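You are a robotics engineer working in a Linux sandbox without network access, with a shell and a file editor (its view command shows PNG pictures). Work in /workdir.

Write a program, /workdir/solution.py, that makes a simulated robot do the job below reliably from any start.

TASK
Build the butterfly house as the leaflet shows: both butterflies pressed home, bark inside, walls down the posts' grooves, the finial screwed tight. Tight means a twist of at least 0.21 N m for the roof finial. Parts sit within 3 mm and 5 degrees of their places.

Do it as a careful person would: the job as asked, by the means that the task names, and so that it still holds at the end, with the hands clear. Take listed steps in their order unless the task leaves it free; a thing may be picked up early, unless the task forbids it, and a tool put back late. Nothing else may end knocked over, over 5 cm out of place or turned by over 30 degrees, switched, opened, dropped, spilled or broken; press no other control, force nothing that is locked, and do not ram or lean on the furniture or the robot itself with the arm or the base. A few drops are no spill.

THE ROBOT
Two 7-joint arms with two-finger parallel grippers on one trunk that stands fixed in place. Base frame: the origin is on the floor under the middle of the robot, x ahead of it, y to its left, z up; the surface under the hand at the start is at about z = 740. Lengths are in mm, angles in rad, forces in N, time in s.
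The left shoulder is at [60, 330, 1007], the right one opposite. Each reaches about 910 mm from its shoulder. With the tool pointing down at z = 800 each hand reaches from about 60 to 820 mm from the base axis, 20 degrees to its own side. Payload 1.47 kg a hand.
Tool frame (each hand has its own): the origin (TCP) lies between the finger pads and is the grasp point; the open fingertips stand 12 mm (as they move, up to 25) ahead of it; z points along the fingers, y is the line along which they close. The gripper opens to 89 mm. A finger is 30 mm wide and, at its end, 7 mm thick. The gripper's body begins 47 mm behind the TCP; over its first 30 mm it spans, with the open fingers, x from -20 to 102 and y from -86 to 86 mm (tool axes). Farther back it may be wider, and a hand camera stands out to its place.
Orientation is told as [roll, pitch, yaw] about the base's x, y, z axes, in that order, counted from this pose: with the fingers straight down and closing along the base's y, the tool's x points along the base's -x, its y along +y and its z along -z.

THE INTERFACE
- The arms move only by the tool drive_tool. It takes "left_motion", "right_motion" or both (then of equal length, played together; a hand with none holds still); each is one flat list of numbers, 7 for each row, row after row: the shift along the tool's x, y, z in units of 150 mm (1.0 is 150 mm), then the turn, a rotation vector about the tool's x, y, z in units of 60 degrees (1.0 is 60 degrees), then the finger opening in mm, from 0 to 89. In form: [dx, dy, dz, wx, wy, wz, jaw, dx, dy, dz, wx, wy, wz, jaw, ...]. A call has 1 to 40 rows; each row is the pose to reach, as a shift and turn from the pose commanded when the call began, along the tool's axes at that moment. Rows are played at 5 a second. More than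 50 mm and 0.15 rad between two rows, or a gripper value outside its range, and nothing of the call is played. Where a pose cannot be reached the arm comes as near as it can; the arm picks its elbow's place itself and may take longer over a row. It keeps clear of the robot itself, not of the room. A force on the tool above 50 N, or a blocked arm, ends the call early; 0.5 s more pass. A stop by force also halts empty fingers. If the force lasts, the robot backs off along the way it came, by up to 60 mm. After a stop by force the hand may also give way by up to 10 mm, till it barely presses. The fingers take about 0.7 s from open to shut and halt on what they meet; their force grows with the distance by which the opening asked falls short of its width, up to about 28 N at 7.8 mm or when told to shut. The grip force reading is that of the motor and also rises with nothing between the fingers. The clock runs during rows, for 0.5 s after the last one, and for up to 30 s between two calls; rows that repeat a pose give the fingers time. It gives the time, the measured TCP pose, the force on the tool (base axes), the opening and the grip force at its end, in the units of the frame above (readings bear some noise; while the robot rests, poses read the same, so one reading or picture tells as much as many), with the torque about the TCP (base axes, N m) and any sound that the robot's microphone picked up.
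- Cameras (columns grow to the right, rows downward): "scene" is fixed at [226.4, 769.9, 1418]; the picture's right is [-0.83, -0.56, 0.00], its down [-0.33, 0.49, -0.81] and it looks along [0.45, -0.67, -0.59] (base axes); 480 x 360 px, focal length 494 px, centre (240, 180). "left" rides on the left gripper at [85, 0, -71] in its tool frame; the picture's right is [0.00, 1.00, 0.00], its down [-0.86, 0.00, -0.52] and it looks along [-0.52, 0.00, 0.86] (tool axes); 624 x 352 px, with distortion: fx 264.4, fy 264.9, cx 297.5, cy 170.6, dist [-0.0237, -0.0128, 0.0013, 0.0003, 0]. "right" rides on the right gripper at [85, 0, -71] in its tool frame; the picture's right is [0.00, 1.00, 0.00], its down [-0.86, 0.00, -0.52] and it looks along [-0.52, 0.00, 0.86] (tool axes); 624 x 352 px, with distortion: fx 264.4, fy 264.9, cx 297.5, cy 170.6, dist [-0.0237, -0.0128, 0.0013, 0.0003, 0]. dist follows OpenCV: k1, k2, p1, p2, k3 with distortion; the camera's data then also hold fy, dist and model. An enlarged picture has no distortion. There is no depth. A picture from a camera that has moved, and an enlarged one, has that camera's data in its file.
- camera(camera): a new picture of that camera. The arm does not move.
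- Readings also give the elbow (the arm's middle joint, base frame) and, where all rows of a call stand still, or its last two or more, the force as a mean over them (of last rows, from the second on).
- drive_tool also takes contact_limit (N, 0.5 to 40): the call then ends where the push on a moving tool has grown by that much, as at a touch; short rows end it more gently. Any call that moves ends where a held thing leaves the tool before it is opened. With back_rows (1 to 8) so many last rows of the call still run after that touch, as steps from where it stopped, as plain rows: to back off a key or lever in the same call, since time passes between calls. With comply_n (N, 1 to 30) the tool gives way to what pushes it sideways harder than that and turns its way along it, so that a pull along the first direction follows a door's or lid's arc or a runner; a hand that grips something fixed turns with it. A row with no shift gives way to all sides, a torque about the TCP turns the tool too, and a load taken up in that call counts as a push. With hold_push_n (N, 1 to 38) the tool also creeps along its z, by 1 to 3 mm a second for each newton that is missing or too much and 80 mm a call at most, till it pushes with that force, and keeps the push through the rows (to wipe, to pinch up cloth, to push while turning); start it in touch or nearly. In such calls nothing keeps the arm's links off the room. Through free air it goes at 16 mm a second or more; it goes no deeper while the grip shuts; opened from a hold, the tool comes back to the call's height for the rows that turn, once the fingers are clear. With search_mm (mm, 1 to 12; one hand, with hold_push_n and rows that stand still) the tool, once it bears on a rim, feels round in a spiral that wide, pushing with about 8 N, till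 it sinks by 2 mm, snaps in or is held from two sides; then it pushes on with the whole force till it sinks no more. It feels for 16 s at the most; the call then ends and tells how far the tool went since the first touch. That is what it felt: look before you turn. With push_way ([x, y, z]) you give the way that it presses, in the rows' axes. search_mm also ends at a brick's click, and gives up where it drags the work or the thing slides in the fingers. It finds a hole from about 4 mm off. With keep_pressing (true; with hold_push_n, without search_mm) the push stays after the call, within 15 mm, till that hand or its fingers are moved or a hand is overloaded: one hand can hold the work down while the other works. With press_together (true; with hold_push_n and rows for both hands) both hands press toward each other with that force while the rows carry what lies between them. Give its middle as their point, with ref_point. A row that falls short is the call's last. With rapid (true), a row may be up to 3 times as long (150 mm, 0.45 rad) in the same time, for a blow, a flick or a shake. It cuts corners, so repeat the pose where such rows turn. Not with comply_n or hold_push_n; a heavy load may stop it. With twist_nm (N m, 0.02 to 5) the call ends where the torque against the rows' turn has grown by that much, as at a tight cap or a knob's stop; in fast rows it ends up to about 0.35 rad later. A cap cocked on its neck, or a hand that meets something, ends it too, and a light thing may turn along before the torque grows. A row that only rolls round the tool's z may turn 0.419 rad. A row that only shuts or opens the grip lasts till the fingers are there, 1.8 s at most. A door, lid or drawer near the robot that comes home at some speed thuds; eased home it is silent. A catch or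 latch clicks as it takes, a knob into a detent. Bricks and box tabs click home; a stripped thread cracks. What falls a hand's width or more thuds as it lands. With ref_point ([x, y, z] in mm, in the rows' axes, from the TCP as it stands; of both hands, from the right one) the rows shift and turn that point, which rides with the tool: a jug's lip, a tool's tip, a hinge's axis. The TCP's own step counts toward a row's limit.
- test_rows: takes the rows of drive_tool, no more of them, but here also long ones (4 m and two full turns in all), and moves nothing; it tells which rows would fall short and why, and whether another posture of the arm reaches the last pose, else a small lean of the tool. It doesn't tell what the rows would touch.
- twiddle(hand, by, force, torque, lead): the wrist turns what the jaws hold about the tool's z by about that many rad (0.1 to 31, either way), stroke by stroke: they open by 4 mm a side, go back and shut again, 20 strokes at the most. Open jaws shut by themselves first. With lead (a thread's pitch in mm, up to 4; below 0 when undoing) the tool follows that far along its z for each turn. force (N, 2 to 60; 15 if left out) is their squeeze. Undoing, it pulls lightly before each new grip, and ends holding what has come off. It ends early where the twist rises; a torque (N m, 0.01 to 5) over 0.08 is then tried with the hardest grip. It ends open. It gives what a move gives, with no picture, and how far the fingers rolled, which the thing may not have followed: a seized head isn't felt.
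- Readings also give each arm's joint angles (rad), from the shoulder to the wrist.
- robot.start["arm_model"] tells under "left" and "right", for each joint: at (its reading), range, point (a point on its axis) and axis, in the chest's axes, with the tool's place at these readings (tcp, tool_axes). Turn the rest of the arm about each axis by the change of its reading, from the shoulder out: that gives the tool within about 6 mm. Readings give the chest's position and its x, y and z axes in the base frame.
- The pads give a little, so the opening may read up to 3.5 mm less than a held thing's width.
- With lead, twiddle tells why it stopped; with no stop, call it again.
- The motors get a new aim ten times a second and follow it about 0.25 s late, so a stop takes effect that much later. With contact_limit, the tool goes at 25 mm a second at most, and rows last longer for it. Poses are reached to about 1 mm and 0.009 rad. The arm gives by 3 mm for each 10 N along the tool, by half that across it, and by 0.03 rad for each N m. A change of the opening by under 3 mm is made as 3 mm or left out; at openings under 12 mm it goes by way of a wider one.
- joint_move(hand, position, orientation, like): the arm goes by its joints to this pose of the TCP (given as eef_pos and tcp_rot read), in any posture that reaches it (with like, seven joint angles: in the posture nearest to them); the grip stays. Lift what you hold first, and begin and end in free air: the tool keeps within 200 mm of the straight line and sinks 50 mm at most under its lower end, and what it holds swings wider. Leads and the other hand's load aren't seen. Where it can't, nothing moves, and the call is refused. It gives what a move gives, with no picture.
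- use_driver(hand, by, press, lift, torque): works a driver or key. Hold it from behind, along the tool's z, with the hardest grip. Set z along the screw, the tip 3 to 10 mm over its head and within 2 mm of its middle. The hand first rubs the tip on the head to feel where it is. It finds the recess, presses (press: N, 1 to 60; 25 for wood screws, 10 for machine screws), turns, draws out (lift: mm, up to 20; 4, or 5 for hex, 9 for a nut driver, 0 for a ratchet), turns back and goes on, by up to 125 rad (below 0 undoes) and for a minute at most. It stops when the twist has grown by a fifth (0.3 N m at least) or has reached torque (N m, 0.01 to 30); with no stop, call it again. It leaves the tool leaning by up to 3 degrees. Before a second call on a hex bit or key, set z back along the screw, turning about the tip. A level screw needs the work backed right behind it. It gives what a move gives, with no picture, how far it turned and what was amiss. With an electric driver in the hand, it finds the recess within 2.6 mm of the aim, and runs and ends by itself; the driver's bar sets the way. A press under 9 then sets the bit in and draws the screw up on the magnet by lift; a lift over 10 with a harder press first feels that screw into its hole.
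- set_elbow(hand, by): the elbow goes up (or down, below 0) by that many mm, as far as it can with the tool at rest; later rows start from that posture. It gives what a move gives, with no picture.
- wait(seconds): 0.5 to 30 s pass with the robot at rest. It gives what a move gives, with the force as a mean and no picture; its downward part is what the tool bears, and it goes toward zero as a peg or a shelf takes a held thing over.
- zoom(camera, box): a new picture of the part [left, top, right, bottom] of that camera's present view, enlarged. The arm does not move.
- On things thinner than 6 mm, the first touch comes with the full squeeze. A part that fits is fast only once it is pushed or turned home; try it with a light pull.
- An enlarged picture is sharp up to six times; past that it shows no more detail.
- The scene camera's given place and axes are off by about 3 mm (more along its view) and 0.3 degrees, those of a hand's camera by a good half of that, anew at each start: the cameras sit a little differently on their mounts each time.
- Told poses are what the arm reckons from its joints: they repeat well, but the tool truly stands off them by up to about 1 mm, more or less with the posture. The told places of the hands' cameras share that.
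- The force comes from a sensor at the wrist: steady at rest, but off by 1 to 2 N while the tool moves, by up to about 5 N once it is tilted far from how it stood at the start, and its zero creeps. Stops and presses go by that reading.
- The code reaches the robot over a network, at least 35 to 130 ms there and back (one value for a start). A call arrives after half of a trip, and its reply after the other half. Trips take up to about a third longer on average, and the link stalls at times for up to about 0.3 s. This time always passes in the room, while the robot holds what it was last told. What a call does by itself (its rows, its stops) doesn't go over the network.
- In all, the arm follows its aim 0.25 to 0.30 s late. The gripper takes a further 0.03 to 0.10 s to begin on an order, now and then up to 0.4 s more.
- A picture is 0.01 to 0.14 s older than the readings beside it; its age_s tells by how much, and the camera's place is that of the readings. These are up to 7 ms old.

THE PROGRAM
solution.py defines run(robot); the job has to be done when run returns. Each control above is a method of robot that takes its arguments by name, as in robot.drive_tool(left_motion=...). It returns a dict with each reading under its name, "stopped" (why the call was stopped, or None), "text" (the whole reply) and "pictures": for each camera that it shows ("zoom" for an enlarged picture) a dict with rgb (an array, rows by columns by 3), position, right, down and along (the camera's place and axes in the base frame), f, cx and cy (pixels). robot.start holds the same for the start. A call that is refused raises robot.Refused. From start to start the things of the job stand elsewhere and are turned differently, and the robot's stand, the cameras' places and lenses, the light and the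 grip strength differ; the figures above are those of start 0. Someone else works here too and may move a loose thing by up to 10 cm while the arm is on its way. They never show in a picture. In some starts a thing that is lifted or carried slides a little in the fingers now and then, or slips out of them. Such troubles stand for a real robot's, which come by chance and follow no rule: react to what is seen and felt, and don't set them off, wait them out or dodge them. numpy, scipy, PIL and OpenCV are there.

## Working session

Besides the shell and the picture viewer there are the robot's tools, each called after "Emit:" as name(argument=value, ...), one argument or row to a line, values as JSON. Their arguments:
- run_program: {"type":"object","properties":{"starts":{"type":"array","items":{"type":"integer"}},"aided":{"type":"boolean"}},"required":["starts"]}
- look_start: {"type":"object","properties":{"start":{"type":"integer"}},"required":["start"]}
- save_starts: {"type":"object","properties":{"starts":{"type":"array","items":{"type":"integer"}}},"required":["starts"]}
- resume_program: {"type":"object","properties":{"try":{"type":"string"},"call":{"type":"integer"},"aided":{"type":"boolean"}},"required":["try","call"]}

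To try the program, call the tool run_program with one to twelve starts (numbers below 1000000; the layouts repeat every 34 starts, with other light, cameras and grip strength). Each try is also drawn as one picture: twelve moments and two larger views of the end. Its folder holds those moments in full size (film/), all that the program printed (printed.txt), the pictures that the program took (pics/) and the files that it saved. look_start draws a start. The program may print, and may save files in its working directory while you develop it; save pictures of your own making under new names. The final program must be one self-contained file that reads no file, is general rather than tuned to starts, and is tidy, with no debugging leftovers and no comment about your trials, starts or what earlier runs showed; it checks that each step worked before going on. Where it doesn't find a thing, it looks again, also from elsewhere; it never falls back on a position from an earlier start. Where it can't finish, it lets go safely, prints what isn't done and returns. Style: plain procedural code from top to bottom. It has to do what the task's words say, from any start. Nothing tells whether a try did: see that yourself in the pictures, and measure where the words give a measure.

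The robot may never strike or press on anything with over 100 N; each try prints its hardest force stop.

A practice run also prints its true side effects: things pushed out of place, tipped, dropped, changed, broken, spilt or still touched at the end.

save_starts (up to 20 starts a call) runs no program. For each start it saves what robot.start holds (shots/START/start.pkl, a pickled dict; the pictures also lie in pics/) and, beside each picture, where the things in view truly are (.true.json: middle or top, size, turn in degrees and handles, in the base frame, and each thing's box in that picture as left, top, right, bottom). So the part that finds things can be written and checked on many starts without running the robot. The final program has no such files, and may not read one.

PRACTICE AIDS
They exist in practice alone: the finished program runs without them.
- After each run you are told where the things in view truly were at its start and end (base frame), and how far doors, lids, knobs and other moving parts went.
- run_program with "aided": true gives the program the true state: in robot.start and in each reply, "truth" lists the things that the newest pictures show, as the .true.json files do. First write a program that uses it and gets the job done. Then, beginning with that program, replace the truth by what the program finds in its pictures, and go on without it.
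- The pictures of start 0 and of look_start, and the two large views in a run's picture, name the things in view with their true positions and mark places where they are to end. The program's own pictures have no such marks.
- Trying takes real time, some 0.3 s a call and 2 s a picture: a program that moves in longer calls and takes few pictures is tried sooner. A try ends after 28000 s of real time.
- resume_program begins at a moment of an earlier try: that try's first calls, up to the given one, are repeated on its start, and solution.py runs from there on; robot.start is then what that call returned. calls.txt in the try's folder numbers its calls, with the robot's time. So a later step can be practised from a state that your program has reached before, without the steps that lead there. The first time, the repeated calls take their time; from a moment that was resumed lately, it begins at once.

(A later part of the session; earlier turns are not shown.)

```bash
cd /workdir && cat src/f_plan.py
```

```text
# ---------------------------------------------------------------- choosing grasps and places to change grip

# A handle: its centre, the axis along which the jaws close, the width there, and pairs of the tool's lean about that
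# axis and how far the fingertips go past the centre. The shallow ones are for a part that lies flat.
HANDLES = {
    "floor": [((0, 0, 218), rot(Z * a * DEG) @ X, 6, ((0, 18), (20, 16), (-20, 16))) for a in (60, 90, 120)],
    "post": [((0, 0, z), axis, 20, [(side * lean, depth) for lean, depth in leans for side in (-1, 1) if lean or side > 0])
             for axis in (X, Y) for z, leans in ((137, ((0, 16), (22, 14), (45, 12))),
                                                 (128, ((45, -2), (65, 2), (90, 7.5))), (75, ((90, 7.5),)))],
    **dict.fromkeys(WALLS, [((0, 0, 129), X, 80, ((0, 9), (10, 8), (20, 7), (30, 6), (40, 5), (60, 5))),
                            ((0, 0, 129), X, 80, ((90, 1.5), (70, -3), (50, -9))), ((0, 0, 60), X, 80, ((90, 1.5),))]),
    "bark": [((0, 0, 101), X, 40, ((0, 14), (20, 13), (35, 12), (50, 10), (70, 10), (90, 3), (65, -2.7), (45, -8.7))),
             ((10, 0, 104), Y, 10, ((35, 10), (50, 10), (70, 10))), ((0, 0, 62), X, 40, ((90, 3),))],
    "roof": [((0, 0, 60), X, 32, ((0, 11), (20, 6), (35, 2)))],
    "cup": [((0, 0, 22), X, 30, ((0, 7), (20, 2), (45, 2), (70, 4), (90, 10), (110, 4), (135, 2))),
            ((0, 0, 10), X, 30, ((135, 6), (180, 12)))],
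    "finial": [((0, 0, 11), X, 28.6, ((0, 8), (70, 7), (90, 8), (110, 7), (130, 3))),
               ((0, 0, 15), X, 28.6, ((30, 5), (45, 2), (60, 4)))],
    **dict.fromkeys(BUTTERFLIES, [((0, 4, 54), X, 47.5, [(lean, 8) for lean in range(-100, 81, 20)]),
                                  ((0, 0, 33), X, 14, ((-90, 6), (90, 6), (-110, 5))), ((0, 0, 10), X, 13.4, ((-100, 4), (100, 4))),
                                  ((0, 1, 52), Y, 33.5, ((0, 12), (-20, 12), (20, 12), (-80, 6), (80, 6)))]),
}
TOPS = {**dict.fromkeys(BUTTERFLIES, 57.5), **dict.fromkeys(WALLS, 149)}
BACK_OFF = 60
RISE = 35
ANYWHERE = dict(pose=pose((570, 0, TABLE)), place=dict(sunk=0), cost=50)


@functools.cache
def grasps(kind):
    """The ways to hold a part: the tool's pose in the part's frame, the openings, and how awkward that is."""
    found = []
    for centre, axis, width, leans in HANDLES[kind]:
        for (lean, depth), side in itertools.product(leans, (1, -1)):
            if lean == 0 and side < 0 and kind in SYMMETRY:
                continue
            z = rot(axis * lean * DEG) @ -Z
            H = pose(centre + z * (depth - tip_reach(width)), np.c_[np.cross(side * axis, z), side * axis, z])
            foot = at(inv(H @ CAMERA), (0, 0, 0))
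            hidden_foot = abs(foot[1]) > 0.6 * foot[2] or unit(at(H, CAMERA[:3, 3]))[2] > np.cos(12 * DEG)
            found.append(dict(tool=H, width=width, open=min(89, round(width) + 14), lean=abs(lean), number=len(found),
                              cost=abs(lean) / 25 + 1.5 * hidden_foot + max(0, -depth) / 4))
    return found


def held_grasp(thing):
    return dict(thing["grasp"], tool=inv(thing["grip"]))


def spot(kind, T, base, sunk, drops=(0,)):
    """A place for a part: its alike poses, what it sits in and how deep. Drops are heights to let it slide from."""
    turns = np.arange(0, 360, 360 / SYMMETRY.get(kind, 1))
    if len(turns) > 4 and abs(T[2, 2]) < 0.8:
        turns = np.add.outer((0, 180), (0, -12, 12, -24, 24)).ravel() - np.arctan2(T[2, 0], T[2, 1]) / DEG
    poses = [T @ yawed(turn) for turn in turns]
    if kind in ("bark", "back wall") and T[2, 2] < 0.8:
        poses += [upended(kind, U) for U in poses]
    return dict(poses=poses, base=base, sunk=sunk, drops=drops, cost=0)


def origin(base):
    return base["pose"] if base else np.eye(4)


def present_spot(thing):
    deep = thing["base"] is not None and thing["base"]["kind"] == "floor" and thing["kind"] in ("roof", "finial")
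    return spot(thing["kind"], thing["pose"], thing["base"], TABLE + 244 - thing["pose"][2, 3] if deep else 10)


def tool_path(grasp, T, rise):
    """The tool's poses at a part, backed off from it and raised with it."""
    U = T @ grasp["tool"]
    return [U, U @ pose((0, 0, -BACK_OFF)), shifted(U, rise * Z)]


def room_for(grasp, path, others):
    """The least room that the gripper has along such a path."""
    there, back, raised = path
    opened = np.array([shifted(there, k * (back - there)[:3, 3]) for k in (0, 0.3, 0.6, 1)])
    shut = np.array([shifted(there, k * (raised - there)[:3, 3]) for k in (0, 0.15, 0.5, 1)])
    room = clearance(placed(opened[0], gripper_balls(grasp["open"])), others, 6.0)
    if room > -3:
        room = min(clearance(placed(poses, gripper_balls(gap)), others, 6.0).min()
                   for poses, gap in ((opened, grasp["open"]), (shut, round(grasp["width"]))))
    return room


def foot_of(kind, T):
    corners = SHAPES[kind]["corners"]
    return at(T, corners[corners[:, 2] < 15])


def way_at(thing, place, hand, grasp):
    """The best way for a hand to take or leave a part at a place with a grasp, or None."""
    others, ways = obstacles(thing, *members(thing)), []
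    for T in place["poses"]:
        if (T @ grasp["tool"])[2, 2] > 0.2:
            continue
        for drop in place["drops"]:
            path = tool_path(grasp, shifted(T, drop * Z), place["sunk"] + RISE - drop)
            if not within_reach(hand, path):
                break
            room = room_for(grasp, path, others)
            if room > 0:
                arm = reach(hand, path, others)
                if arm:
                    mouth = foot_of(thing["kind"], shifted(T, (place["sunk"] + 10) * Z))[::3]
                    unseen = hidden(mouth, at(path[2], CAMERA[:3, 3]), blockers(thing)).mean() if place["base"] else 0
                    failures = sum(0.6 + 1.5 * (number == grasp["number"]) for used, number in thing["failed"] if used == hand)
                    ways.append(dict(hand=hand, grasp=grasp, pose=T, seat=inv(origin(place["base"])) @ T, drop=drop,
                                     postures=arm[0], place=place,
                                     cost=arm[1] + grasp["cost"] / 2 + place["cost"] + 2 / (room + 1) + drop / 20
                                     + 2 * unseen + failures))
                break
    return cheapest(ways)


def cost(chain):
    """What a chain of ways to take and to leave a part costs, with the turns of the wrist between them."""
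    return sum(way["cost"] for way in chain) + sum(abs(pick["postures"][2, 6] - drop["postures"][2, 6]) / 3
                                                   for pick, drop in zip(chain[::2], chain[1::2])
                                                   if "postures" in pick and "postures" in drop)


def cheapest(ways):
    return min(filter(None, ways), key=lambda way: way["cost"], default=None)


def is_free(thing, T, base):
    """Whether a part has room at this pose in a base."""
    others = [t for t in obstacles(thing, base) if t["base"] is not base]
    return clearance(placed(T, part_balls(thing["kind"])), others, 1.0, -np.inf) > 0 \
        and all(norm((t["pose"] - T)[:3, 3]) > 8 for t in members(base) if t is not thing)


def table_spots(thing, rest, others, count):
    """The roomiest spots on the table for a part that rests in this way."""
    grid = np.array(list(itertools.product(range(470, 760, 25), range(-450, 451, 25), [TABLE])))
    balls = placed(np.array([shifted(rest, point) for point in grid]), part_balls(thing["kind"])[::3])
    room = clearance(balls, others, 75.0, -np.inf)
    merit = room - np.abs(grid[:, 1]) / 20 - np.abs(grid[:, 0] - 560) / 10
    merit[(room < 15) | (balls[..., 0].min(1) < 425)] = -np.inf
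    for rank in range(count):
        if np.isfinite(merit.max()):
            best = grid[merit.argmax()]
            merit[norm(grid - best) < 105] = -np.inf
            yield dict(spot(thing["kind"], shifted(rest, best), None, 0), cost=rank / 12)


def standing_places(thing, *reserved):
    """Free seats in the racks and free spots on the table where a part can be stood and taken anew."""
    kind, places = thing["kind"], []
    yaws = range(0, 360, {"post": 90, **dict.fromkeys(BUTTERFLIES, 45)}.get(kind, 360))
    for rack in things_of(*SEATS):
        for kinds, seat in SEATS[rack["kind"]] if rack["pose"] is not None else ():
            if kind in kinds and is_free(thing, rack["pose"] @ seat, rack):
                places += [spot(kind, rack["pose"] @ seat @ yawed(yaw), rack, 20 - seat[2, 3]) for yaw in yaws]
    if kind in ("cup", "finial", "roof"):
        places += table_spots(thing, np.eye(4), obstacles(thing) + list(reserved), 14)
    return places


def lying_places(thing, *reserved):
    """Free spots on the table where a part can be laid and taken anew."""
    kind, others = thing["kind"], obstacles(thing) + list(reserved)
    rests = [resting(kind, *rest) for rest in RESTS.get(kind, ()) if 0 < rest[0] < 180]
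    rests = sorted(rests, key=lambda rest: -rest[2, :3] @ thing["pose"][2, :3])[:1]
    return [place for rest in rests for yaw in range(0, 360, 45) for place in table_spots(thing, yawed(yaw) @ rest, others, 3)]


def will_do(kind, grasp):
    """Whether a grasp serves for a part's last move: the finial is turned, a butterfly pressed."""
    if kind in BUTTERFLIES:
        return grasp["width"] == 33.5 and grasp["lean"] < 30
    return kind != "finial" or grasp["tool"][2, 2] < -np.cos(4 * DEG)


def moves_to(thing, places):
    """All single moves that bring a part to one of these places."""
    picks = filter(None, (way_at(thing, present_spot(thing), hand, grasp) for hand in HANDS for grasp in grasps(thing["kind"])))
    return [(pick, drop) for pick in picks for place in places
            for drop in [way_at(thing, place, pick["hand"], pick["grasp"])] if drop]


def can_carry(thing, pick, drop):
    """Whether a part and what sits in it have a free way from where they are taken to where they are left."""
    H = pick["grasp"]["tool"]
    groups = [gripper_balls(pick["grasp"]["open"], True)] + load_balls(thing, inv(H), -(pick["pose"] @ H)[2, :3])
    return find_way(pick["hand"], pick["postures"][2], drop["postures"][2], groups,
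                    obstacles(thing, *members(thing)), sway_of(thing), 4) is not None


def route(thing, goal, effort):
    """The cheapest way to bring a part to its goal: a list of (way to take, way to leave).

    Effort 0 allows one move, and 1 up to three. With 2, a part that lies awkwardly is just put down anywhere else."""
    kind = thing["kind"]
    places = [present_spot(thing), goal]
    holds = [(hand, grasp) for hand in HANDS for grasp in grasps(kind)] \
        + ([(thing["held"], held_grasp(thing))] if thing["held"] else [])

    @functools.cache
    def way(place, hold):
        if place == 0 and thing["held"]:
            return dict(cost=0) if hold == len(holds) - 1 else None
        return way_at(thing, places[place], *holds[hold])

    def extended(chains, wanted):
        longer = {}
        for place in range(2, len(places)):
            arrivals = [chain + [way(place, hold)] for hold, chain in chains.items() if way(place, hold)]
            for hold in wanted if arrivals else ():
                if way(place, hold):
                    chain = min(arrivals, key=cost) + [way(place, hold)]
                    longer[hold] = min(longer.get(hold, chain), chain, key=cost)
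        return longer

    fresh = range(2 * len(grasps(kind)))
    last = [hold for hold, (hand, grasp) in enumerate(holds)
            if will_do(kind, grasp) and thing["failed"].count((hand, grasp["number"])) < 2 and way(1, hold)]
    first = {hold: [way(0, hold)] for hold in range(len(holds)) if last and way(0, hold)}
    ends = {hold: chain for hold, chain in first.items() if hold in last}
    for more in (standing_places, lying_places) if first and effort == 1 else ():
        if not ends:
            places += more(thing)
            ends = extended(first, [hold for hold in last if hold in fresh])
    if first and effort == 1 and not ends:
        ends = extended(extended(first, [hold for hold in fresh if hold not in first]), [hold for hold in last if hold in fresh])
    chains = [chain + [way(1, hold)] for hold, chain in ends.items()]
    if effort == 2 and not thing["base"]:
        chains = [chain + [ANYWHERE] for chain in first.values()]
    chain = min(chains, key=cost, default=[])
    return list(zip(chain[::2], chain[1::2]))


def ways_to_press(thing, home):
    """The ways in which a hand can push on a part's top with its shut fingertips; upright if it can, else leaning."""
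    above = max(0, (thing["pose"] - home)[2, 3])
    for leans in ((0,), (20, -20)):
        ways = []
        for lean, turn, hand in itertools.product(leans, range(0, 360, 30), HANDS):
            H = pose(TOPS[thing["kind"]] * Z, rot(X * lean * DEG) @ DOWN) @ pose((0, 6.6 * np.sign(lean), -tip_reach(0)))
            ways.append(way_at(thing, dict(spot(thing["kind"], home, None, above + 10), poses=[home @ yawed(turn)]), hand,
                               dict(tool=H, width=0, open=0, cost=0, number=None)))
        if any(ways):
            break
    return list(filter(None, ways))


def goal_for(seat, floor):
    kind, T, sunk = seat
    return spot(kind, floor["pose"] @ T, floor, sunk, (33, 39, 46, 56) if kind in WALLS else (0,))
```

```bash
cd /workdir && cat src/g_hands.py
```

```text
# ---------------------------------------------------------------- taking and leaving a part

# Where a hand looks from at the rod, as the part that it holds will hide it; along the tool's axes.
PEEKS = {"roof": ((0, 140, 5), (0, -140, 5)), "finial": ((0, 0, -15),)}
ROD_END = list(itertools.product((-25, 25), (-25, 25), (205, 250)))
GIVE = 0.3


def refit_held(thing, views):
    """Fits the pose of a part in the fingers, in which it may have slid, swung or spun. Tells whether it is there."""
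    U, known = tool(thing["held"]), blockers(thing)
    axes, pads = np.kron(np.eye(2), U[:3, :3]), at(U, (0, 0, 12))
    down = U[2, 1] * U[:3, 1] - Z
    best = None
    tries = [(1, 0, 0, 0)] + [(4, slide, 0, 0) for slide in (0, 9, 18)] + [(4, 0, swung, 0) for swung in (15, -15, 32, -32)]
    tries += [(4, 0, 0, side * spun) for spun in range(7, 90, 7) for side in (1, -1) if thing["kind"] == "floor"]
    for wider, slide, swung, spun in tries:
        if best is None or best["match"] < (0.65 if swung or spun else 0.8 if slide else 0.9):
            errors = axes @ np.diag([1.5 * wider, 1, 1.5 * wider, 0.7 * DEG, 2 * wider * DEG, 1.5 * DEG])
            T = shifted(turned(U @ thing["grip"] @ yawed(spun), swung * DEG * U[:3, 1], pads), slide * down)
            fit = fit_edges(SHAPES[thing["kind"]], T, errors, views, known, pads, 2)
            best = fit if best is None or fit["match"] > best["match"] + 0.02 and fit["length"] > best["length"] / 2 else best
    if best["match"] > 0.45:
        thing["grip"] = inv(U) @ best["pose"]
    return best["match"] > 0.45


def trim(hand, goal, point):
    """Steers the tool until a point that it carries is where it would be with the tool at this pose."""
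    for _ in range(3):
        steer(hand, goal, speed=25, contact_limit=6)
        rest()
        if norm((at(tool(hand), point) - at(goal, point))[:2]) < 0.5:
            break


def holds(hand, width):
    return abs(float(reading(hand, "finger_gap")) - width) < 3.5


def check_grip(thing):
    if not holds(thing["held"], thing["grasp"]["width"]):
        lose(thing)
        raise Trouble(f"the {thing['kind']} slipped out of the fingers")


def check_base(base, views):
    """Notes anew the pose of what a part goes into; where these views do not show it, the other hand looks."""
    if not refit(base, views):
        check_ahead(views[0]["hand"], [base])


def look_closely(thing, hand):
    """Notes a part's pose anew, and that of what it sits in, from a hand that is near it."""
    kind, base = thing["kind"], thing["base"]
    views = close_views(hand, kind, thing["pose"])
    if base:
        refit(base, views[:1] + [zoom(hand, at(base["pose"], SHAPES[base["kind"]]["corners"][:8]), 1.1)])
    elif not at_rest(thing)[1] and sees(OTHER[hand], thing["pose"][:3, 3]):
        views = close_views(OTHER[hand], kind, thing["pose"])[:1] + views
    if not refit(thing, views):
        lose(thing)
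        raise Trouble(f"the {kind} is not where it was")
    return views


def grip(thing, way, watched):
    """Looks at a part from close by and grips it. Tells whether it was still where the plan had it."""
    hand, grasp, kind = way["hand"], way["grasp"], thing["kind"]
    park(OTHER[hand], (watched + thing["pose"][:3, 3]) / 2)
    set_gap(hand, grasp["open"])
    travel(hand, way["postures"][1])
    views = look_closely(thing, hand)
    rivals = twins(kind, thing["pose"]) if kind not in BIG else []
    if len(rivals) > 1:
        fits = [fit_edges(SHAPES[kind], T, doubt(1, 1, 1), views, blockers(thing), searches=1) for T in rivals]
        if best_fit(fits)["match"] > fits[0]["match"] + 0.04:
            seat_in(thing, thing["base"], best_fit(fits)["pose"])
            return False
    T = alike(kind, thing["pose"], way["pose"])
    there, back, _ = path = tool_path(grasp, T, way["place"]["sunk"] + RISE)
    distance, angle = apart(back, tool(hand))
    if distance > 15 or angle > 12 or room_for(grasp, path, obstacles(thing, *members(thing))) < -1.2:
        return False
    steer(hand, back, speed=60)
    rest()
    arrived = steer(hand, there, contact_limit=5)
    if arrived or apart(tool(hand), there)[0] < 2.5:
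        set_gap(hand, 0)
    if NOW["gap"][hand] or not holds(hand, grasp["width"]):
        set_gap(hand, grasp["open"])
        glide(hand, back)
        thing["failed"] += ((hand, grasp["number"]),)
        raise Trouble(f"the fingers did not get hold of the {kind}")
    thing.update(held=hand, grip=inv(tool(hand)) @ T, grasp=grasp, base=None)
    return True


def take(thing, way, watched):
    """Grips a part and lifts it clear. Tells whether it was still where the plan had it."""
    if not grip(thing, way, watched):
        return False
    glide(way["hand"], shifted(NOW["aim"][way["hand"]], (way["place"]["sunk"] + RISE) * Z), speed=60)
    check_grip(thing)
    return True


def watch(hand, points):
    """Takes a free hand to where its camera sees these points best, across the other camera's line of sight."""
    middle, known = points.mean(0), blockers(load(OTHER[hand])) + arm_blockers(OTHER[hand])
    across = unit(at(tool(OTHER[hand]), CAMERA[:3, 3]) - middle)

    def merit(T):
        eye = at(T, CAMERA[:3, 3])
        return (1 - hidden(points, eye, known).mean()) * min(1, 1.3 * norm(np.cross(unit(eye - middle), across)))

    stands = [facing((x, SIDE[hand] * y, 1120), middle) for x, y in ((420, 490), (640, 380), (330, 260), (680, 170), (500, 100))]
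    now = merit(tool(hand)) * (unit(middle - tool(hand)[:3, 3]) @ (tool(hand) @ CAMERA)[:3, 2] > 0.92)
    for T in sorted(stands, key=merit, reverse=True):
        if now > 0.7 or merit(T) < now + 0.15:
            break
        if clearance(placed(T, riders(hand)), obstacles() + arm_things(OTHER[hand]), 60.0) > 50:
            with contextlib.suppress(Trouble):
                go_to(hand, T)
                break


def side_view(hand, base, points):
    """A view of a seat from the other hand, its camera's place set right by what the seat is in."""
    view = zoom(hand, points, 1.3)
    fit = fit_edges(model_of(base), base["pose"], doubt(2.5, 0.25, 0.25), [view], blockers(base, *members(base)), points.mean(0), 2)
    if fit["match"] < 0.5 or fit["length"] < 200:
        return []
    from_base = view["from base"] @ fit["pose"] @ inv(base["pose"])
    return [dict(view, eye=inv(from_base)[:3, 3], **{"from base": from_base})]


def line_up(thing, way):
    """Brings a held part right over its seat, by sight. Returns the seat's pose."""
    hand, kind, base, sunk = way["hand"], thing["kind"], way["place"]["base"], way["place"]["sunk"]
    for _ in range(4):
        rest()
        check_grip(thing)
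        now = tool(hand) @ thing["grip"]
        foot = foot_of(kind, now)
        joint = np.r_[foot, foot - (20 * Z if not base else (now - base["pose"] @ way["seat"])[2, 3] * Z - (sunk - 5) * Z)]
        views = [zoom(hand, np.r_[joint, at(now, SHAPES[kind]["corners"])], 1.15)]
        if base:
            if SHAPES[kind]["size"] > 100:
                views.append(zoom(hand, joint, 1.4))
            if kind not in PEEKS:
                check_base(base, views + [zoom(hand, at(base["pose"], SHAPES[base["kind"]]["corners"][:8]), 1.1)])
            watch(OTHER[hand], np.r_[foot, foot + 15 * Z, foot - 9 * Z])
            views += [dict(view, stand=views[0]["stand"]) for view in side_view(OTHER[hand], base, joint)]
        if not refit_held(thing, views):
            raise Trouble(f"the {kind} does not sit in the fingers as it should")
        now = tool(hand) @ thing["grip"]
        T = alike(kind, origin(base) @ way["seat"], now)
        hover = shifted(T, (sunk + 10) * Z)
        distance, angle = apart(hover, now)
        path = tool_path(held_grasp(thing), shifted(T, way["drop"] * Z), sunk + RISE - way["drop"])
        if distance > RISE + 30 or angle > 25 or room_for(held_grasp(thing), path, obstacles()) < (-2.5 if base else -5):
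            raise Trouble(f"the {kind} has to be brought to its place anew")
        if distance < 4 and angle < 2:
            return T
        steer(hand, hover @ inv(thing["grip"]), speed=25, contact_limit=6)
        if not base:
            return T
    raise Trouble(f"the {kind} could not be lined up")


def press(hand, force, rows=5):
    """Pushes straight down with a force."""
    play(hand, [NOW["aim"][hand]] * rows, hold_push_n=force, push_way=(-tool(hand)[2, :3]).tolist())


def push_felt(hand):
    rest()
    return reading(hand, "ft_force")[2]


def likeliest_offset(touches):
    """Where a seat most likely is, from where a part has met its rim: near the seat it sits lower, on its chamfer."""
    grid = np.mgrid[-4:4.1:0.25, -4:4.1:0.25].reshape(2, -1).T
    misfit = (norm(grid) / 1.5) ** 2
    if len(touches):
        off = norm(grid[:, None] - touches[:, :2])
        misfit += (touches[:, 2] + (2.4 - off).clip(0)).var(1) * len(touches) / 0.09 + 8 * np.exp(-(off / 0.8) ** 2).sum(1)
    return grid[misfit.argmin()]


def lower(thing, way, T):
    """Lowers a held part into its seat; where it meets the rim, it tries again a little to the side."""
    hand, sunk, drop = way["hand"], way["place"]["sunk"], way["drop"]
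    unloaded = push_felt(hand)

    def move(height, aside, **options):
        return steer(hand, shifted(T, (*aside, height)) @ inv(thing["grip"]), **options)

    def offset():
        return (tool(hand) @ thing["grip"] - T)[:3, 3]

    if not sunk:
        move(-6, (0, 0), speed=10, contact_limit=3)
    else:
        touches, rim = [], sunk
        inside = sunk - (2.5 if thing["kind"] == "finial" else 5)
        for _ in range(8):
            aside = likeliest_offset(np.array(touches))
            trim(hand, shifted(T, (*aside, rim + 3)) @ inv(thing["grip"]), thing["grip"][:3, 3])
            move(sunk - 7, aside, speed=6, contact_limit=3)
            check_grip(thing)
            if offset()[2] > inside:
                press(hand, 6)
            if offset()[2] < inside:
                break
            touches.append(offset() - (0, 0, GIVE * (reading(hand, "ft_force")[2] - unloaded) / 3))
            rim = max(sunk, offset()[2])
            move(rim + 3, offset()[:2], speed=25)
        else:
            return False
        if thing["kind"] == "finial":
            return True
        if offset()[2] > drop + 12:
            move(drop + 6, offset()[:2], contact_limit=5)
        move(drop or -1.5, offset()[:2], speed=8, contact_limit=4)
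        for _ in range(3):
            if offset()[2] > drop + 3:
                press(hand, 8)
    check_grip(thing)
    push = push_felt(hand) - unloaded
    if push > 4:
        glide(hand, shifted(NOW["aim"][hand], GIVE * (push - 2) * Z))
    return offset()[2] < drop + (40 if drop else 6)


def let_go(thing, base, T):
    """Opens the fingers, draws them back and looks where the part has come to rest."""
    hand, kind = thing["held"], thing["kind"]
    height = (tool(hand) @ thing["grip"] - T)[2, 3]
    set_gap(hand, thing["grasp"]["open"])
    seat_in(thing, base, T)
    glide(hand, NOW["aim"][hand] @ pose((0, 0, -BACK_OFF)), speed=80)
    if kind in WALLS and base and base["kind"] == "floor":
        views = close_views(hand, kind, T)
        refit(base, views)
        fits = [fit_edges(SHAPES[kind], shifted(thing["pose"], k * height * Z), doubt(0.7, 0.3, 0.5, 5), views, blockers(thing),
                          searches=2) for k in (0, 0.5, 1)]
        fit = max(fits, key=lambda fit: fit["match"] + 0.05 * (fit is fits[0]))
        if fit["match"] < 0.4:
            lose(thing)
            raise Trouble(f"the {kind} is not in its grooves")
        seat_in(thing, base, fit["pose"])
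    elif not is_fixed(thing):
        look_closely(thing, hand)


def carry(thing, way):
    """Carries a held part to a place and lowers it. Returns its pose there."""
    hand, kind, base, height = way["hand"], thing["kind"], way["place"]["base"], way["place"]["sunk"] + RISE
    hover = shifted(origin(base) @ way["seat"], height * Z) @ inv(thing["grip"])
    peeks = PEEKS.get(kind) if base else None
    arms = np.concatenate([follow(hand, way["postures"][2:], hover @ pose(peek)) for peek in peeks or [(0, 0, 0)]])
    if not np.isfinite(arms).any():
        raise Trouble(f"the {kind} cannot be brought there as it is held")
    travel(hand, arms[np.nan_to_num(strain(arms) + arms[:, 0] * 0, nan=np.inf, posinf=99).argmin()])
    if peeks:
        check_base(base, [zoom(hand, at(base["pose"], corners), 1.2) for corners in (model_of(base)["corners"], ROD_END)])
        steer(hand, shifted(base["pose"] @ way["seat"], height * Z) @ inv(thing["grip"]), speed=80)
    T = line_up(thing, way)
    NOW["heard"] = ""
    if not lower(thing, way, T):
        steer(hand, shifted(T, height * Z) @ inv(thing["grip"]), speed=60)
        raise Trouble(f"the {kind} would not go in")
    return T


def put_down(thing):
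    """Lowers a held part on to a free spot of the table, however it hangs, and lets go."""
    hand = thing["held"]
    refit_held(thing, [zoom(hand, at(tool(hand) @ thing["grip"], SHAPES[thing["kind"]]["corners"]), 1.5)])
    start, others = tool(hand), obstacles() + arm_things(OTHER[hand])
    others += [dict(t, pose=t["was"]) for t in lost() if t["was"] is not None]
    height = start[2, 3] - lowest(hand) + TABLE + RISE
    poses = np.array([pose((x, y, height), start[:3, :3]) for x in range(470, 760, 25) for y in range(-450, 451, 25)])
    balls = placed(poses, riders(hand)[::3])
    merit = clearance(balls, others, 70.0, -np.inf) - norm(poses[:, :3, 3] - start[:3, 3]) / 10 - 99 * (balls[..., 0].min(1) < 380)
    for T in poses[np.argsort(-merit)[:40:4]]:
        with contextlib.suppress(Trouble):
            go_to(hand, T)
            break
    steer(hand, shifted(tool(hand), (TABLE - 25 - lowest(hand)) * Z), speed=15, contact_limit=4)
    set_gap(hand, thing["grasp"]["open"])
    lose(thing)
    glide(hand, NOW["aim"][hand] @ pose((0, 0, -BACK_OFF)), speed=60)


def push_home(thing, home, force):
    """Pushes on a part's top with the shut fingertips, until it snaps in or the force is reached.

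    Returns how far the part then stands above its home."""
    way = min(ways_to_press(thing, home), default=None,
              key=lambda way: way["cost"] + norm(way["postures"][2] - reading(way["hand"], "joint angles")))
    if way is None:
        NOW.pop("site")
        raise Trouble(f"no hand can press on the {thing['kind']}")
    hand, floor, above = way["hand"], thing["base"], max(0, (thing["pose"] - home)[2, 3])
    seat = inv(floor["pose"]) @ way["pose"] @ way["grasp"]["tool"]
    park(OTHER[hand], home[:3, 3])
    set_gap(hand, 0)
    travel(hand, way["postures"][2])
    check_base(floor, [zoom(hand, at(floor["pose"], SHAPES["floor"]["corners"][:8]), 1.1)])
    there = floor["pose"] @ seat
    steer(hand, shifted(there, (above + 12) * Z), contact_limit=5)
    unloaded, NOW["heard"] = push_felt(hand), ""
    steer(hand, shifted(there, -4 * Z), speed=12, contact_limit=3)
    for _ in range(24):
        snapped = "snap" in NOW["heard"]
        if push_felt(hand) - unloaded > force - 5:
            break
        glide(hand, shifted(NOW["aim"][hand], -2 * Z))
        if snapped:
            break
    above = (tool(hand) - there)[2, 3]
    steer(hand, shifted(there, (max(0, above) + BACK_OFF) * Z), speed=80)
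    return above
```

```bash
cd /workdir && cat src/h_build.py
```

```text
# ---------------------------------------------------------------- the job

PITCH = 1.0
THREAD = 6.0
TIGHT = 0.24
TORQUES = (0.3, 0.35, 0.4)


def open_seats(step, floor):
    return [seat for seat in step if not any(t["done"] and norm((t["seat"] - seat[1])[:3, 3]) < 8 for t in members(floor))]


def is_over(thing, seat, floor):
    """Whether a part is in this seat of the floor, though it may still have to be sent home."""
    kind, middle = thing["kind"], SHAPES[thing["kind"]]["middle"]
    if thing["base"] is not floor or kind != seat[0]:
        return False
    home = alike(kind, seat[1], thing["seat"])
    x, y, z = at(thing["seat"], middle) - at(home, middle)
    aside, above = (5, 125) if kind in WALLS else {"finial": (5, 14), "roof": (4, 4.5)}.get(kind, (2.5, 4.5))
    return np.hypot(x, y) < aside and z < above and apart(home, thing["seat"])[1] < (8 if kind == "finial" else 4)


def note_done(thing, seat, floor):
    seat_in(thing, floor, floor["pose"] @ alike(seat[0], seat[1], inv(floor["pose"]) @ thing["pose"]))
    thing["done"] = True


def next_route(seats, floor):
    """The part to move next, its seat and its route. Parts that can go straight to a seat come first, and the far posts."""
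    held = [t for t in NOW["things"] if t["held"]]
    if all(seat[0] == "post" for seat in seats):
        seats = sorted(seats, key=lambda seat: -sum(norm((t["pose"] - floor["pose"] @ seat[1])[:3, 3])
                                                    for t in things_of("post") if not t["done"] and t["pose"] is not None))
    for effort in range(3):
        for seat in seats:
            routes = [(thing, seat, route(thing, goal_for(seat, floor), effort)) for thing in held or things_of(seat[0])
                      if thing["kind"] == seat[0] and not thing["done"] and thing["pose"] is not None
                      and is_free(thing, floor["pose"] @ seat[1], floor)]
            routes = [r for r in routes if r[2]]
            if routes:
                return min(routes, key=lambda r: sum(map(cost, r[2])))
    return None


def in_the_way(floor, T):
    """The small parts that lie where the floor would."""
    return [t for t in obstacles(floor) if t["kind"] in SMALL and t["base"] is None
            and clearance(placed(t["pose"], part_balls(t["kind"])), [dict(floor, pose=T)], 20.0, -np.inf) < 14]


def move_aside(thing, reserved):
    """The best move that puts a part out of the way, if it can be so that it is ready for its last move."""
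    last = [(hand, grasp) for hand in HANDS for grasp in grasps(thing["kind"]) if will_do(thing["kind"], grasp)]
    places = standing_places(thing, reserved)
    ready = [place for place in places if any(way_at(thing, place, *hold) for hold in last)]
    return min(moves_to(thing, ready) or moves_to(thing, places + lying_places(thing, reserved)), key=cost, default=None)


def rehearse(floor, T):
    """Plans the job with the floor at this pose. Returns how many seats would stay open, and the moves that lay it there."""
    saved, moves, missed = [dict(t) for t in NOW["things"]], [], 0
    for thing in in_the_way(floor, T) + [floor] if T is not floor["pose"] else ():
        if thing is floor:
            ranked = sorted(moves_to(floor, [spot("floor", T, None, 0)]), key=cost)
            move = next((move for move in ranked[:4] if can_carry(floor, *move)), None)
        else:
            move = move_aside(thing, dict(floor, pose=T))
        if move is None:
            missed = np.inf
            break
        moves.append((thing, *move))
        seat_in(thing, move[1]["place"]["base"], move[1]["pose"])
    for step in STEPS if not missed else ():
        while found := next_route(open_seats(step, floor), floor):
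            set_pose(found[0], T @ found[1][1])
            note_done(*found[:2], floor)
            missed += 0.4 * (found[2][0][1] is ANYWHERE)
            missed += found[0]["kind"] in BUTTERFLIES and not ways_to_press(found[0], found[0]["pose"])
        missed += len(open_seats(step, floor))
    for thing, state in zip(NOW["things"], saved):
        thing.update(state)
    return missed, moves


def floor_spots(floor):
    """Spots for the floor, those first at which both hands can work well."""
    outline = np.array([(x, y, 12, 0) for x in range(-72, 73, 9) for y in range(-132, 67, 9)
                        if abs(x) == 72 or y in (-132, 66) or x % 36 == (y + 105) % 36 == 0], float)
    grid = np.array(list(itertools.product(range(490, 620, 10), range(-200, 221, 15), range(-180, 180, 10))))
    poses = np.array([yawed(yaw, (x, y, TABLE)) for x, y, yaw in grid])
    balls, others = placed(poses, outline), obstacles(floor, *members(floor))
    room = clearance(balls, [t for t in others if t["kind"] not in SMALL], 70.0, -np.inf)
    costs = np.abs(grid[:, 0] - 530) / 25 + np.abs(np.abs(grid[:, 2]) - 90) / 20 + 60 / room.clip(1) \
        + norm(poses[:, :3, 3] - floor["pose"][:3, 3]) / 150 + norm(poses[:, :3, 0] - floor["pose"][:3, 0]) / 3
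    for thing in others:
        if thing["kind"] in SMALL:
            costs += 1.5 * (clearance(balls, [thing], 20.0, -np.inf) < 15)
    costs[(room < 10) | (balls[..., 0].min(1) < 410)] = np.inf
    while np.isfinite(costs.min()):
        best = poses[costs.argmin()]
        yield best
        costs[(norm(poses[:, :3, 3] - best[:3, 3]) < 35) & (poses[:, :3, 0] @ best[:3, 0] > 0.93)] = np.inf


def site_floor(floor):
    """Lays the floor where the hands can reach all of the house."""
    least, plan = np.inf, []
    for T in [floor["pose"]] * at_rest(floor)[1] + list(itertools.islice(floor_spots(floor), 12)):
        if least > 0.1 and not things_of("roof")[0]["done"]:
            missed, moves = rehearse(floor, T)
            missed += 0.05 * bool(moves) + 0.5 * (T[0, 3] > 595 and not members(floor))
            if missed < least:
                least, plan = missed, moves
    for thing, pick, drop in plan:
        if not take(thing, pick, drop["pose"][:3, 3]):
            return
        let_go(thing, drop["place"]["base"], carry(thing, drop))
        if apart(thing["pose"], drop["pose"])[0] > 12:
            return
    if least < 1 or not plan:
        NOW["site"] = floor["pose"]


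def hold_down(hand, floor):
    """Holds the house still for the other hand, by pressing on its roof from the side with the shut fingertips."""
    others = obstacles() + arm_things(OTHER[hand]) + [dict(kind="whirl", pose=tool(OTHER[hand]))]
    ways = []
    for face, skew, lean, roll in itertools.product(range(0, 360, 90), (-30, 0, 30), (75, 85), (0, 90, 270)):
        T = floor["pose"] @ yawed(face) @ leaning((-56, 0, 206), skew, lean, roll) @ pose((0, 0, -tip_reach(0)))
        path = [T, T @ pose((0, 0, -BACK_OFF)), shifted(T, -14 * Z)]
        room = clearance(placed(np.array(path[:2]), gripper_balls(0)), others, 10.0).min()
        arm = reach(hand, path, others) if room > 2 else None
        if arm:
            ways.append((arm[1] + abs(skew) / 30 + 6 / room + norm(arm[0][1] - reading(hand, "joint angles")) / 3, path, arm[0]))
    if not ways:
        raise Trouble("the house cannot be held")
    _, (T, back, _), arm = min(ways, key=lambda way: way[0])
    set_gap(hand, 0)
    travel(hand, arm[1])
    steer(hand, T, contact_limit=5)
    steer(hand, shifted(T, -22 * Z), speed=10, contact_limit=3)
    play(hand, [NOW["aim"][hand]] * 10, hold_push_n=14, push_way=(-tool(hand)[2, :3]).tolist(), keep_pressing=True)
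    return T, back


def turn_finial(thing, by, torque):
    """Turns the finial down the rod, stroke by stroke. Tells whether it met resistance."""
    hand = thing["held"]
    reply = order("twiddle", hand=hand, by=by, lead=PITCH, force=15, torque=torque)
    NOW["aim"][hand], NOW["gap"][hand] = tool(hand), thing["grasp"]["open"]
    thing["sunk"] += reply["fingers rolled"] / (2 * np.pi) * PITCH
    return bool(reply["stopped"])


def twist_taken(thing):
    """The twist that the finial takes from the hardest grip."""
    hand, twists = thing["held"], [0]
    start = NOW["aim"][hand]
    rest()
    slack = reading(hand, "moment")[2]
    set_gap(hand, 0)
    for turn in (4, 8, 12) if holds(hand, thing["grasp"]["width"]) else ():
        play(hand, [start @ yawed(turn)])
        twists.append(reading(hand, "moment")[2] - slack)
    set_gap(hand, thing["grasp"]["open"])
    glide(hand, start)
    return max(twists)


def screw_on(thing, floor, home):
    """Screws the gripped finial tight and lets go. Its first turns centre the house, which is then held still."""
    helper, way_back = OTHER[thing["held"]], ()
    if thing["sunk"] < 1:
        turn_finial(thing, 12, TORQUES[0])
    with contextlib.suppress(Trouble):
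        way_back = hold_down(helper, floor)
    for torque in TORQUES:
        while thing["sunk"] < THREAD + 3 and not turn_finial(thing, 14, torque):
            pass
        thing["done"] = thing["sunk"] > THREAD - 2.5 and twist_taken(thing) > TIGHT
        if thing["done"]:
            break
    for T in way_back:
        steer(helper, T, speed=60)
    let_go(thing, floor, home)
    if not thing["done"]:
        thing["sunk"] = min(thing["sunk"], THREAD)
        raise Trouble("the finial is not tight")


def send_home(thing, seat, floor):
    """Presses a part that is in its seat all the way down."""
    kind, home = thing["kind"], floor["pose"] @ alike(seat[0], seat[1], thing["seat"])
    if kind == "finial":
        way = cheapest(way_at(thing, present_spot(thing), hand, grasp)
                       for hand in HANDS for grasp in grasps(kind) if will_do(kind, grasp))
        if way is None or not grip(thing, way, home[:3, 3]):
            raise Trouble("the finial could not be gripped on its rod")
        screw_on(thing, floor, floor["pose"] @ seat[1])
    elif kind in BUTTERFLIES:
        if push_home(thing, home, 44) > 1.5 and "snap" not in NOW["heard"]:
            raise Trouble(f"the {kind} did not snap in")
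    elif kind in WALLS and (thing["pose"] - home)[2, 3] > 2.5:
        if push_home(thing, home, 15) > 2.5:
            raise Trouble(f"the {kind} sticks in its grooves")
    note_done(thing, seat, floor)


def make_move(seats, floor):
    """Takes one part one move nearer to its seat."""
    for thing, seat in itertools.product(members(floor), seats):
        if not thing["done"] and is_over(thing, seat, floor):
            return send_home(thing, seat, floor)
    found = next_route(seats, floor)
    if found is None:
        NOW.pop("site")
        for thing in NOW["things"]:
            thing["failed"] = ()
        raise Trouble("no part can be brought to its seat")
    thing, seat, ((pick, drop), *later) = found
    if thing["held"]:
        park(OTHER[thing["held"]], drop["pose"][:3, 3])
    elif not take(thing, pick, drop["pose"][:3, 3] + drop["place"]["sunk"] * Z):
        return
    if drop is ANYWHERE:
        return put_down(thing)
    T = carry(thing, drop)
    if not later and thing["kind"] == "finial":
        thing["sunk"] = 0
        return screw_on(thing, floor, T)
    thing["done"] = not later and thing["kind"] in BUTTERFLIES and "snap" in NOW["heard"]
    let_go(thing, drop["place"]["base"], T)


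def work_on(seats, floor, troubles):
    """Makes the next move, after clearing up what the last troubles have left."""
    for thing in filter(None, map(load, HANDS)):
        check_grip(thing)
        thing["pose"] = tool(thing["held"]) @ thing["grip"]
        if not lost():
            thing["failed"] += ((thing["held"], thing["grasp"]["number"]),)
    if (troubles or lost()) and not look_for_lost() and any(t["kind"] in ("floor", *(s[0] for s in seats)) for t in lost()):
        raise Trouble("not found: " + ", ".join(t["kind"] for t in lost()))
    sited = "site" in NOW and apart(NOW["site"], floor["pose"])[0] < 15
    for thing in filter(None, map(load, HANDS)):
        if "site" not in NOW or troubles > 3:
            return put_down(thing)
    if sited or any(map(load, HANDS)):
        make_move(seats, floor)
    else:
        site_floor(floor)


def build():
    """Works through the leaflet, for as long as it gets on."""
    floor, troubles, idle, most = things_of("floor")[0], 0, 0, 0
    while idle < 16 and (seats := next(filter(None, (open_seats(step, floor) for step in STEPS)), None)):
        try:
            work_on(seats, floor, troubles)
            troubles = 0
        except Trouble as trouble:
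            print(f"{trouble}; trying again")
            troubles += 1
        done = sum(t["done"] for t in NOW["things"])
        idle, most = (idle + 1) * (done <= most), max(done, most)


def begin(robot):
    NOW.clear()
    NOW.update(robot=robot, read=dict(robot.start), things=[], heard="", wood={}, gauged=set(), **{"at rest": True})
    NOW.update(aim={hand: tool(hand) for hand in HANDS}, gap=dict.fromkeys(HANDS, 89), mount=dict.fromkeys(HANDS, np.zeros(3)))
    add_thing("leaflet", pose((LEAFLET, 0, TABLE)))
    add_thing("floor")
    for kind, stock in STOCK.items():
        rack = add_thing(kind)
        for part, (_, seat) in zip(stock, SEATS[kind]):
            add_thing(part, None, rack, seat)
    for kind in ("roof", *BUTTERFLIES, "cup", "finial"):
        add_thing(kind)


def run(robot):
    begin(robot)
    build()
    for hand in HANDS:
        with contextlib.suppress(Trouble):
            if load(hand):
                put_down(load(hand))
            rise(hand)
            park(hand)
    missing = [seat[0] for step in STEPS for seat in open_seats(step, things_of("floor")[0])]
    print("Not done: " + ", ".join(missing) if missing else "The butterfly house is built.")
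```

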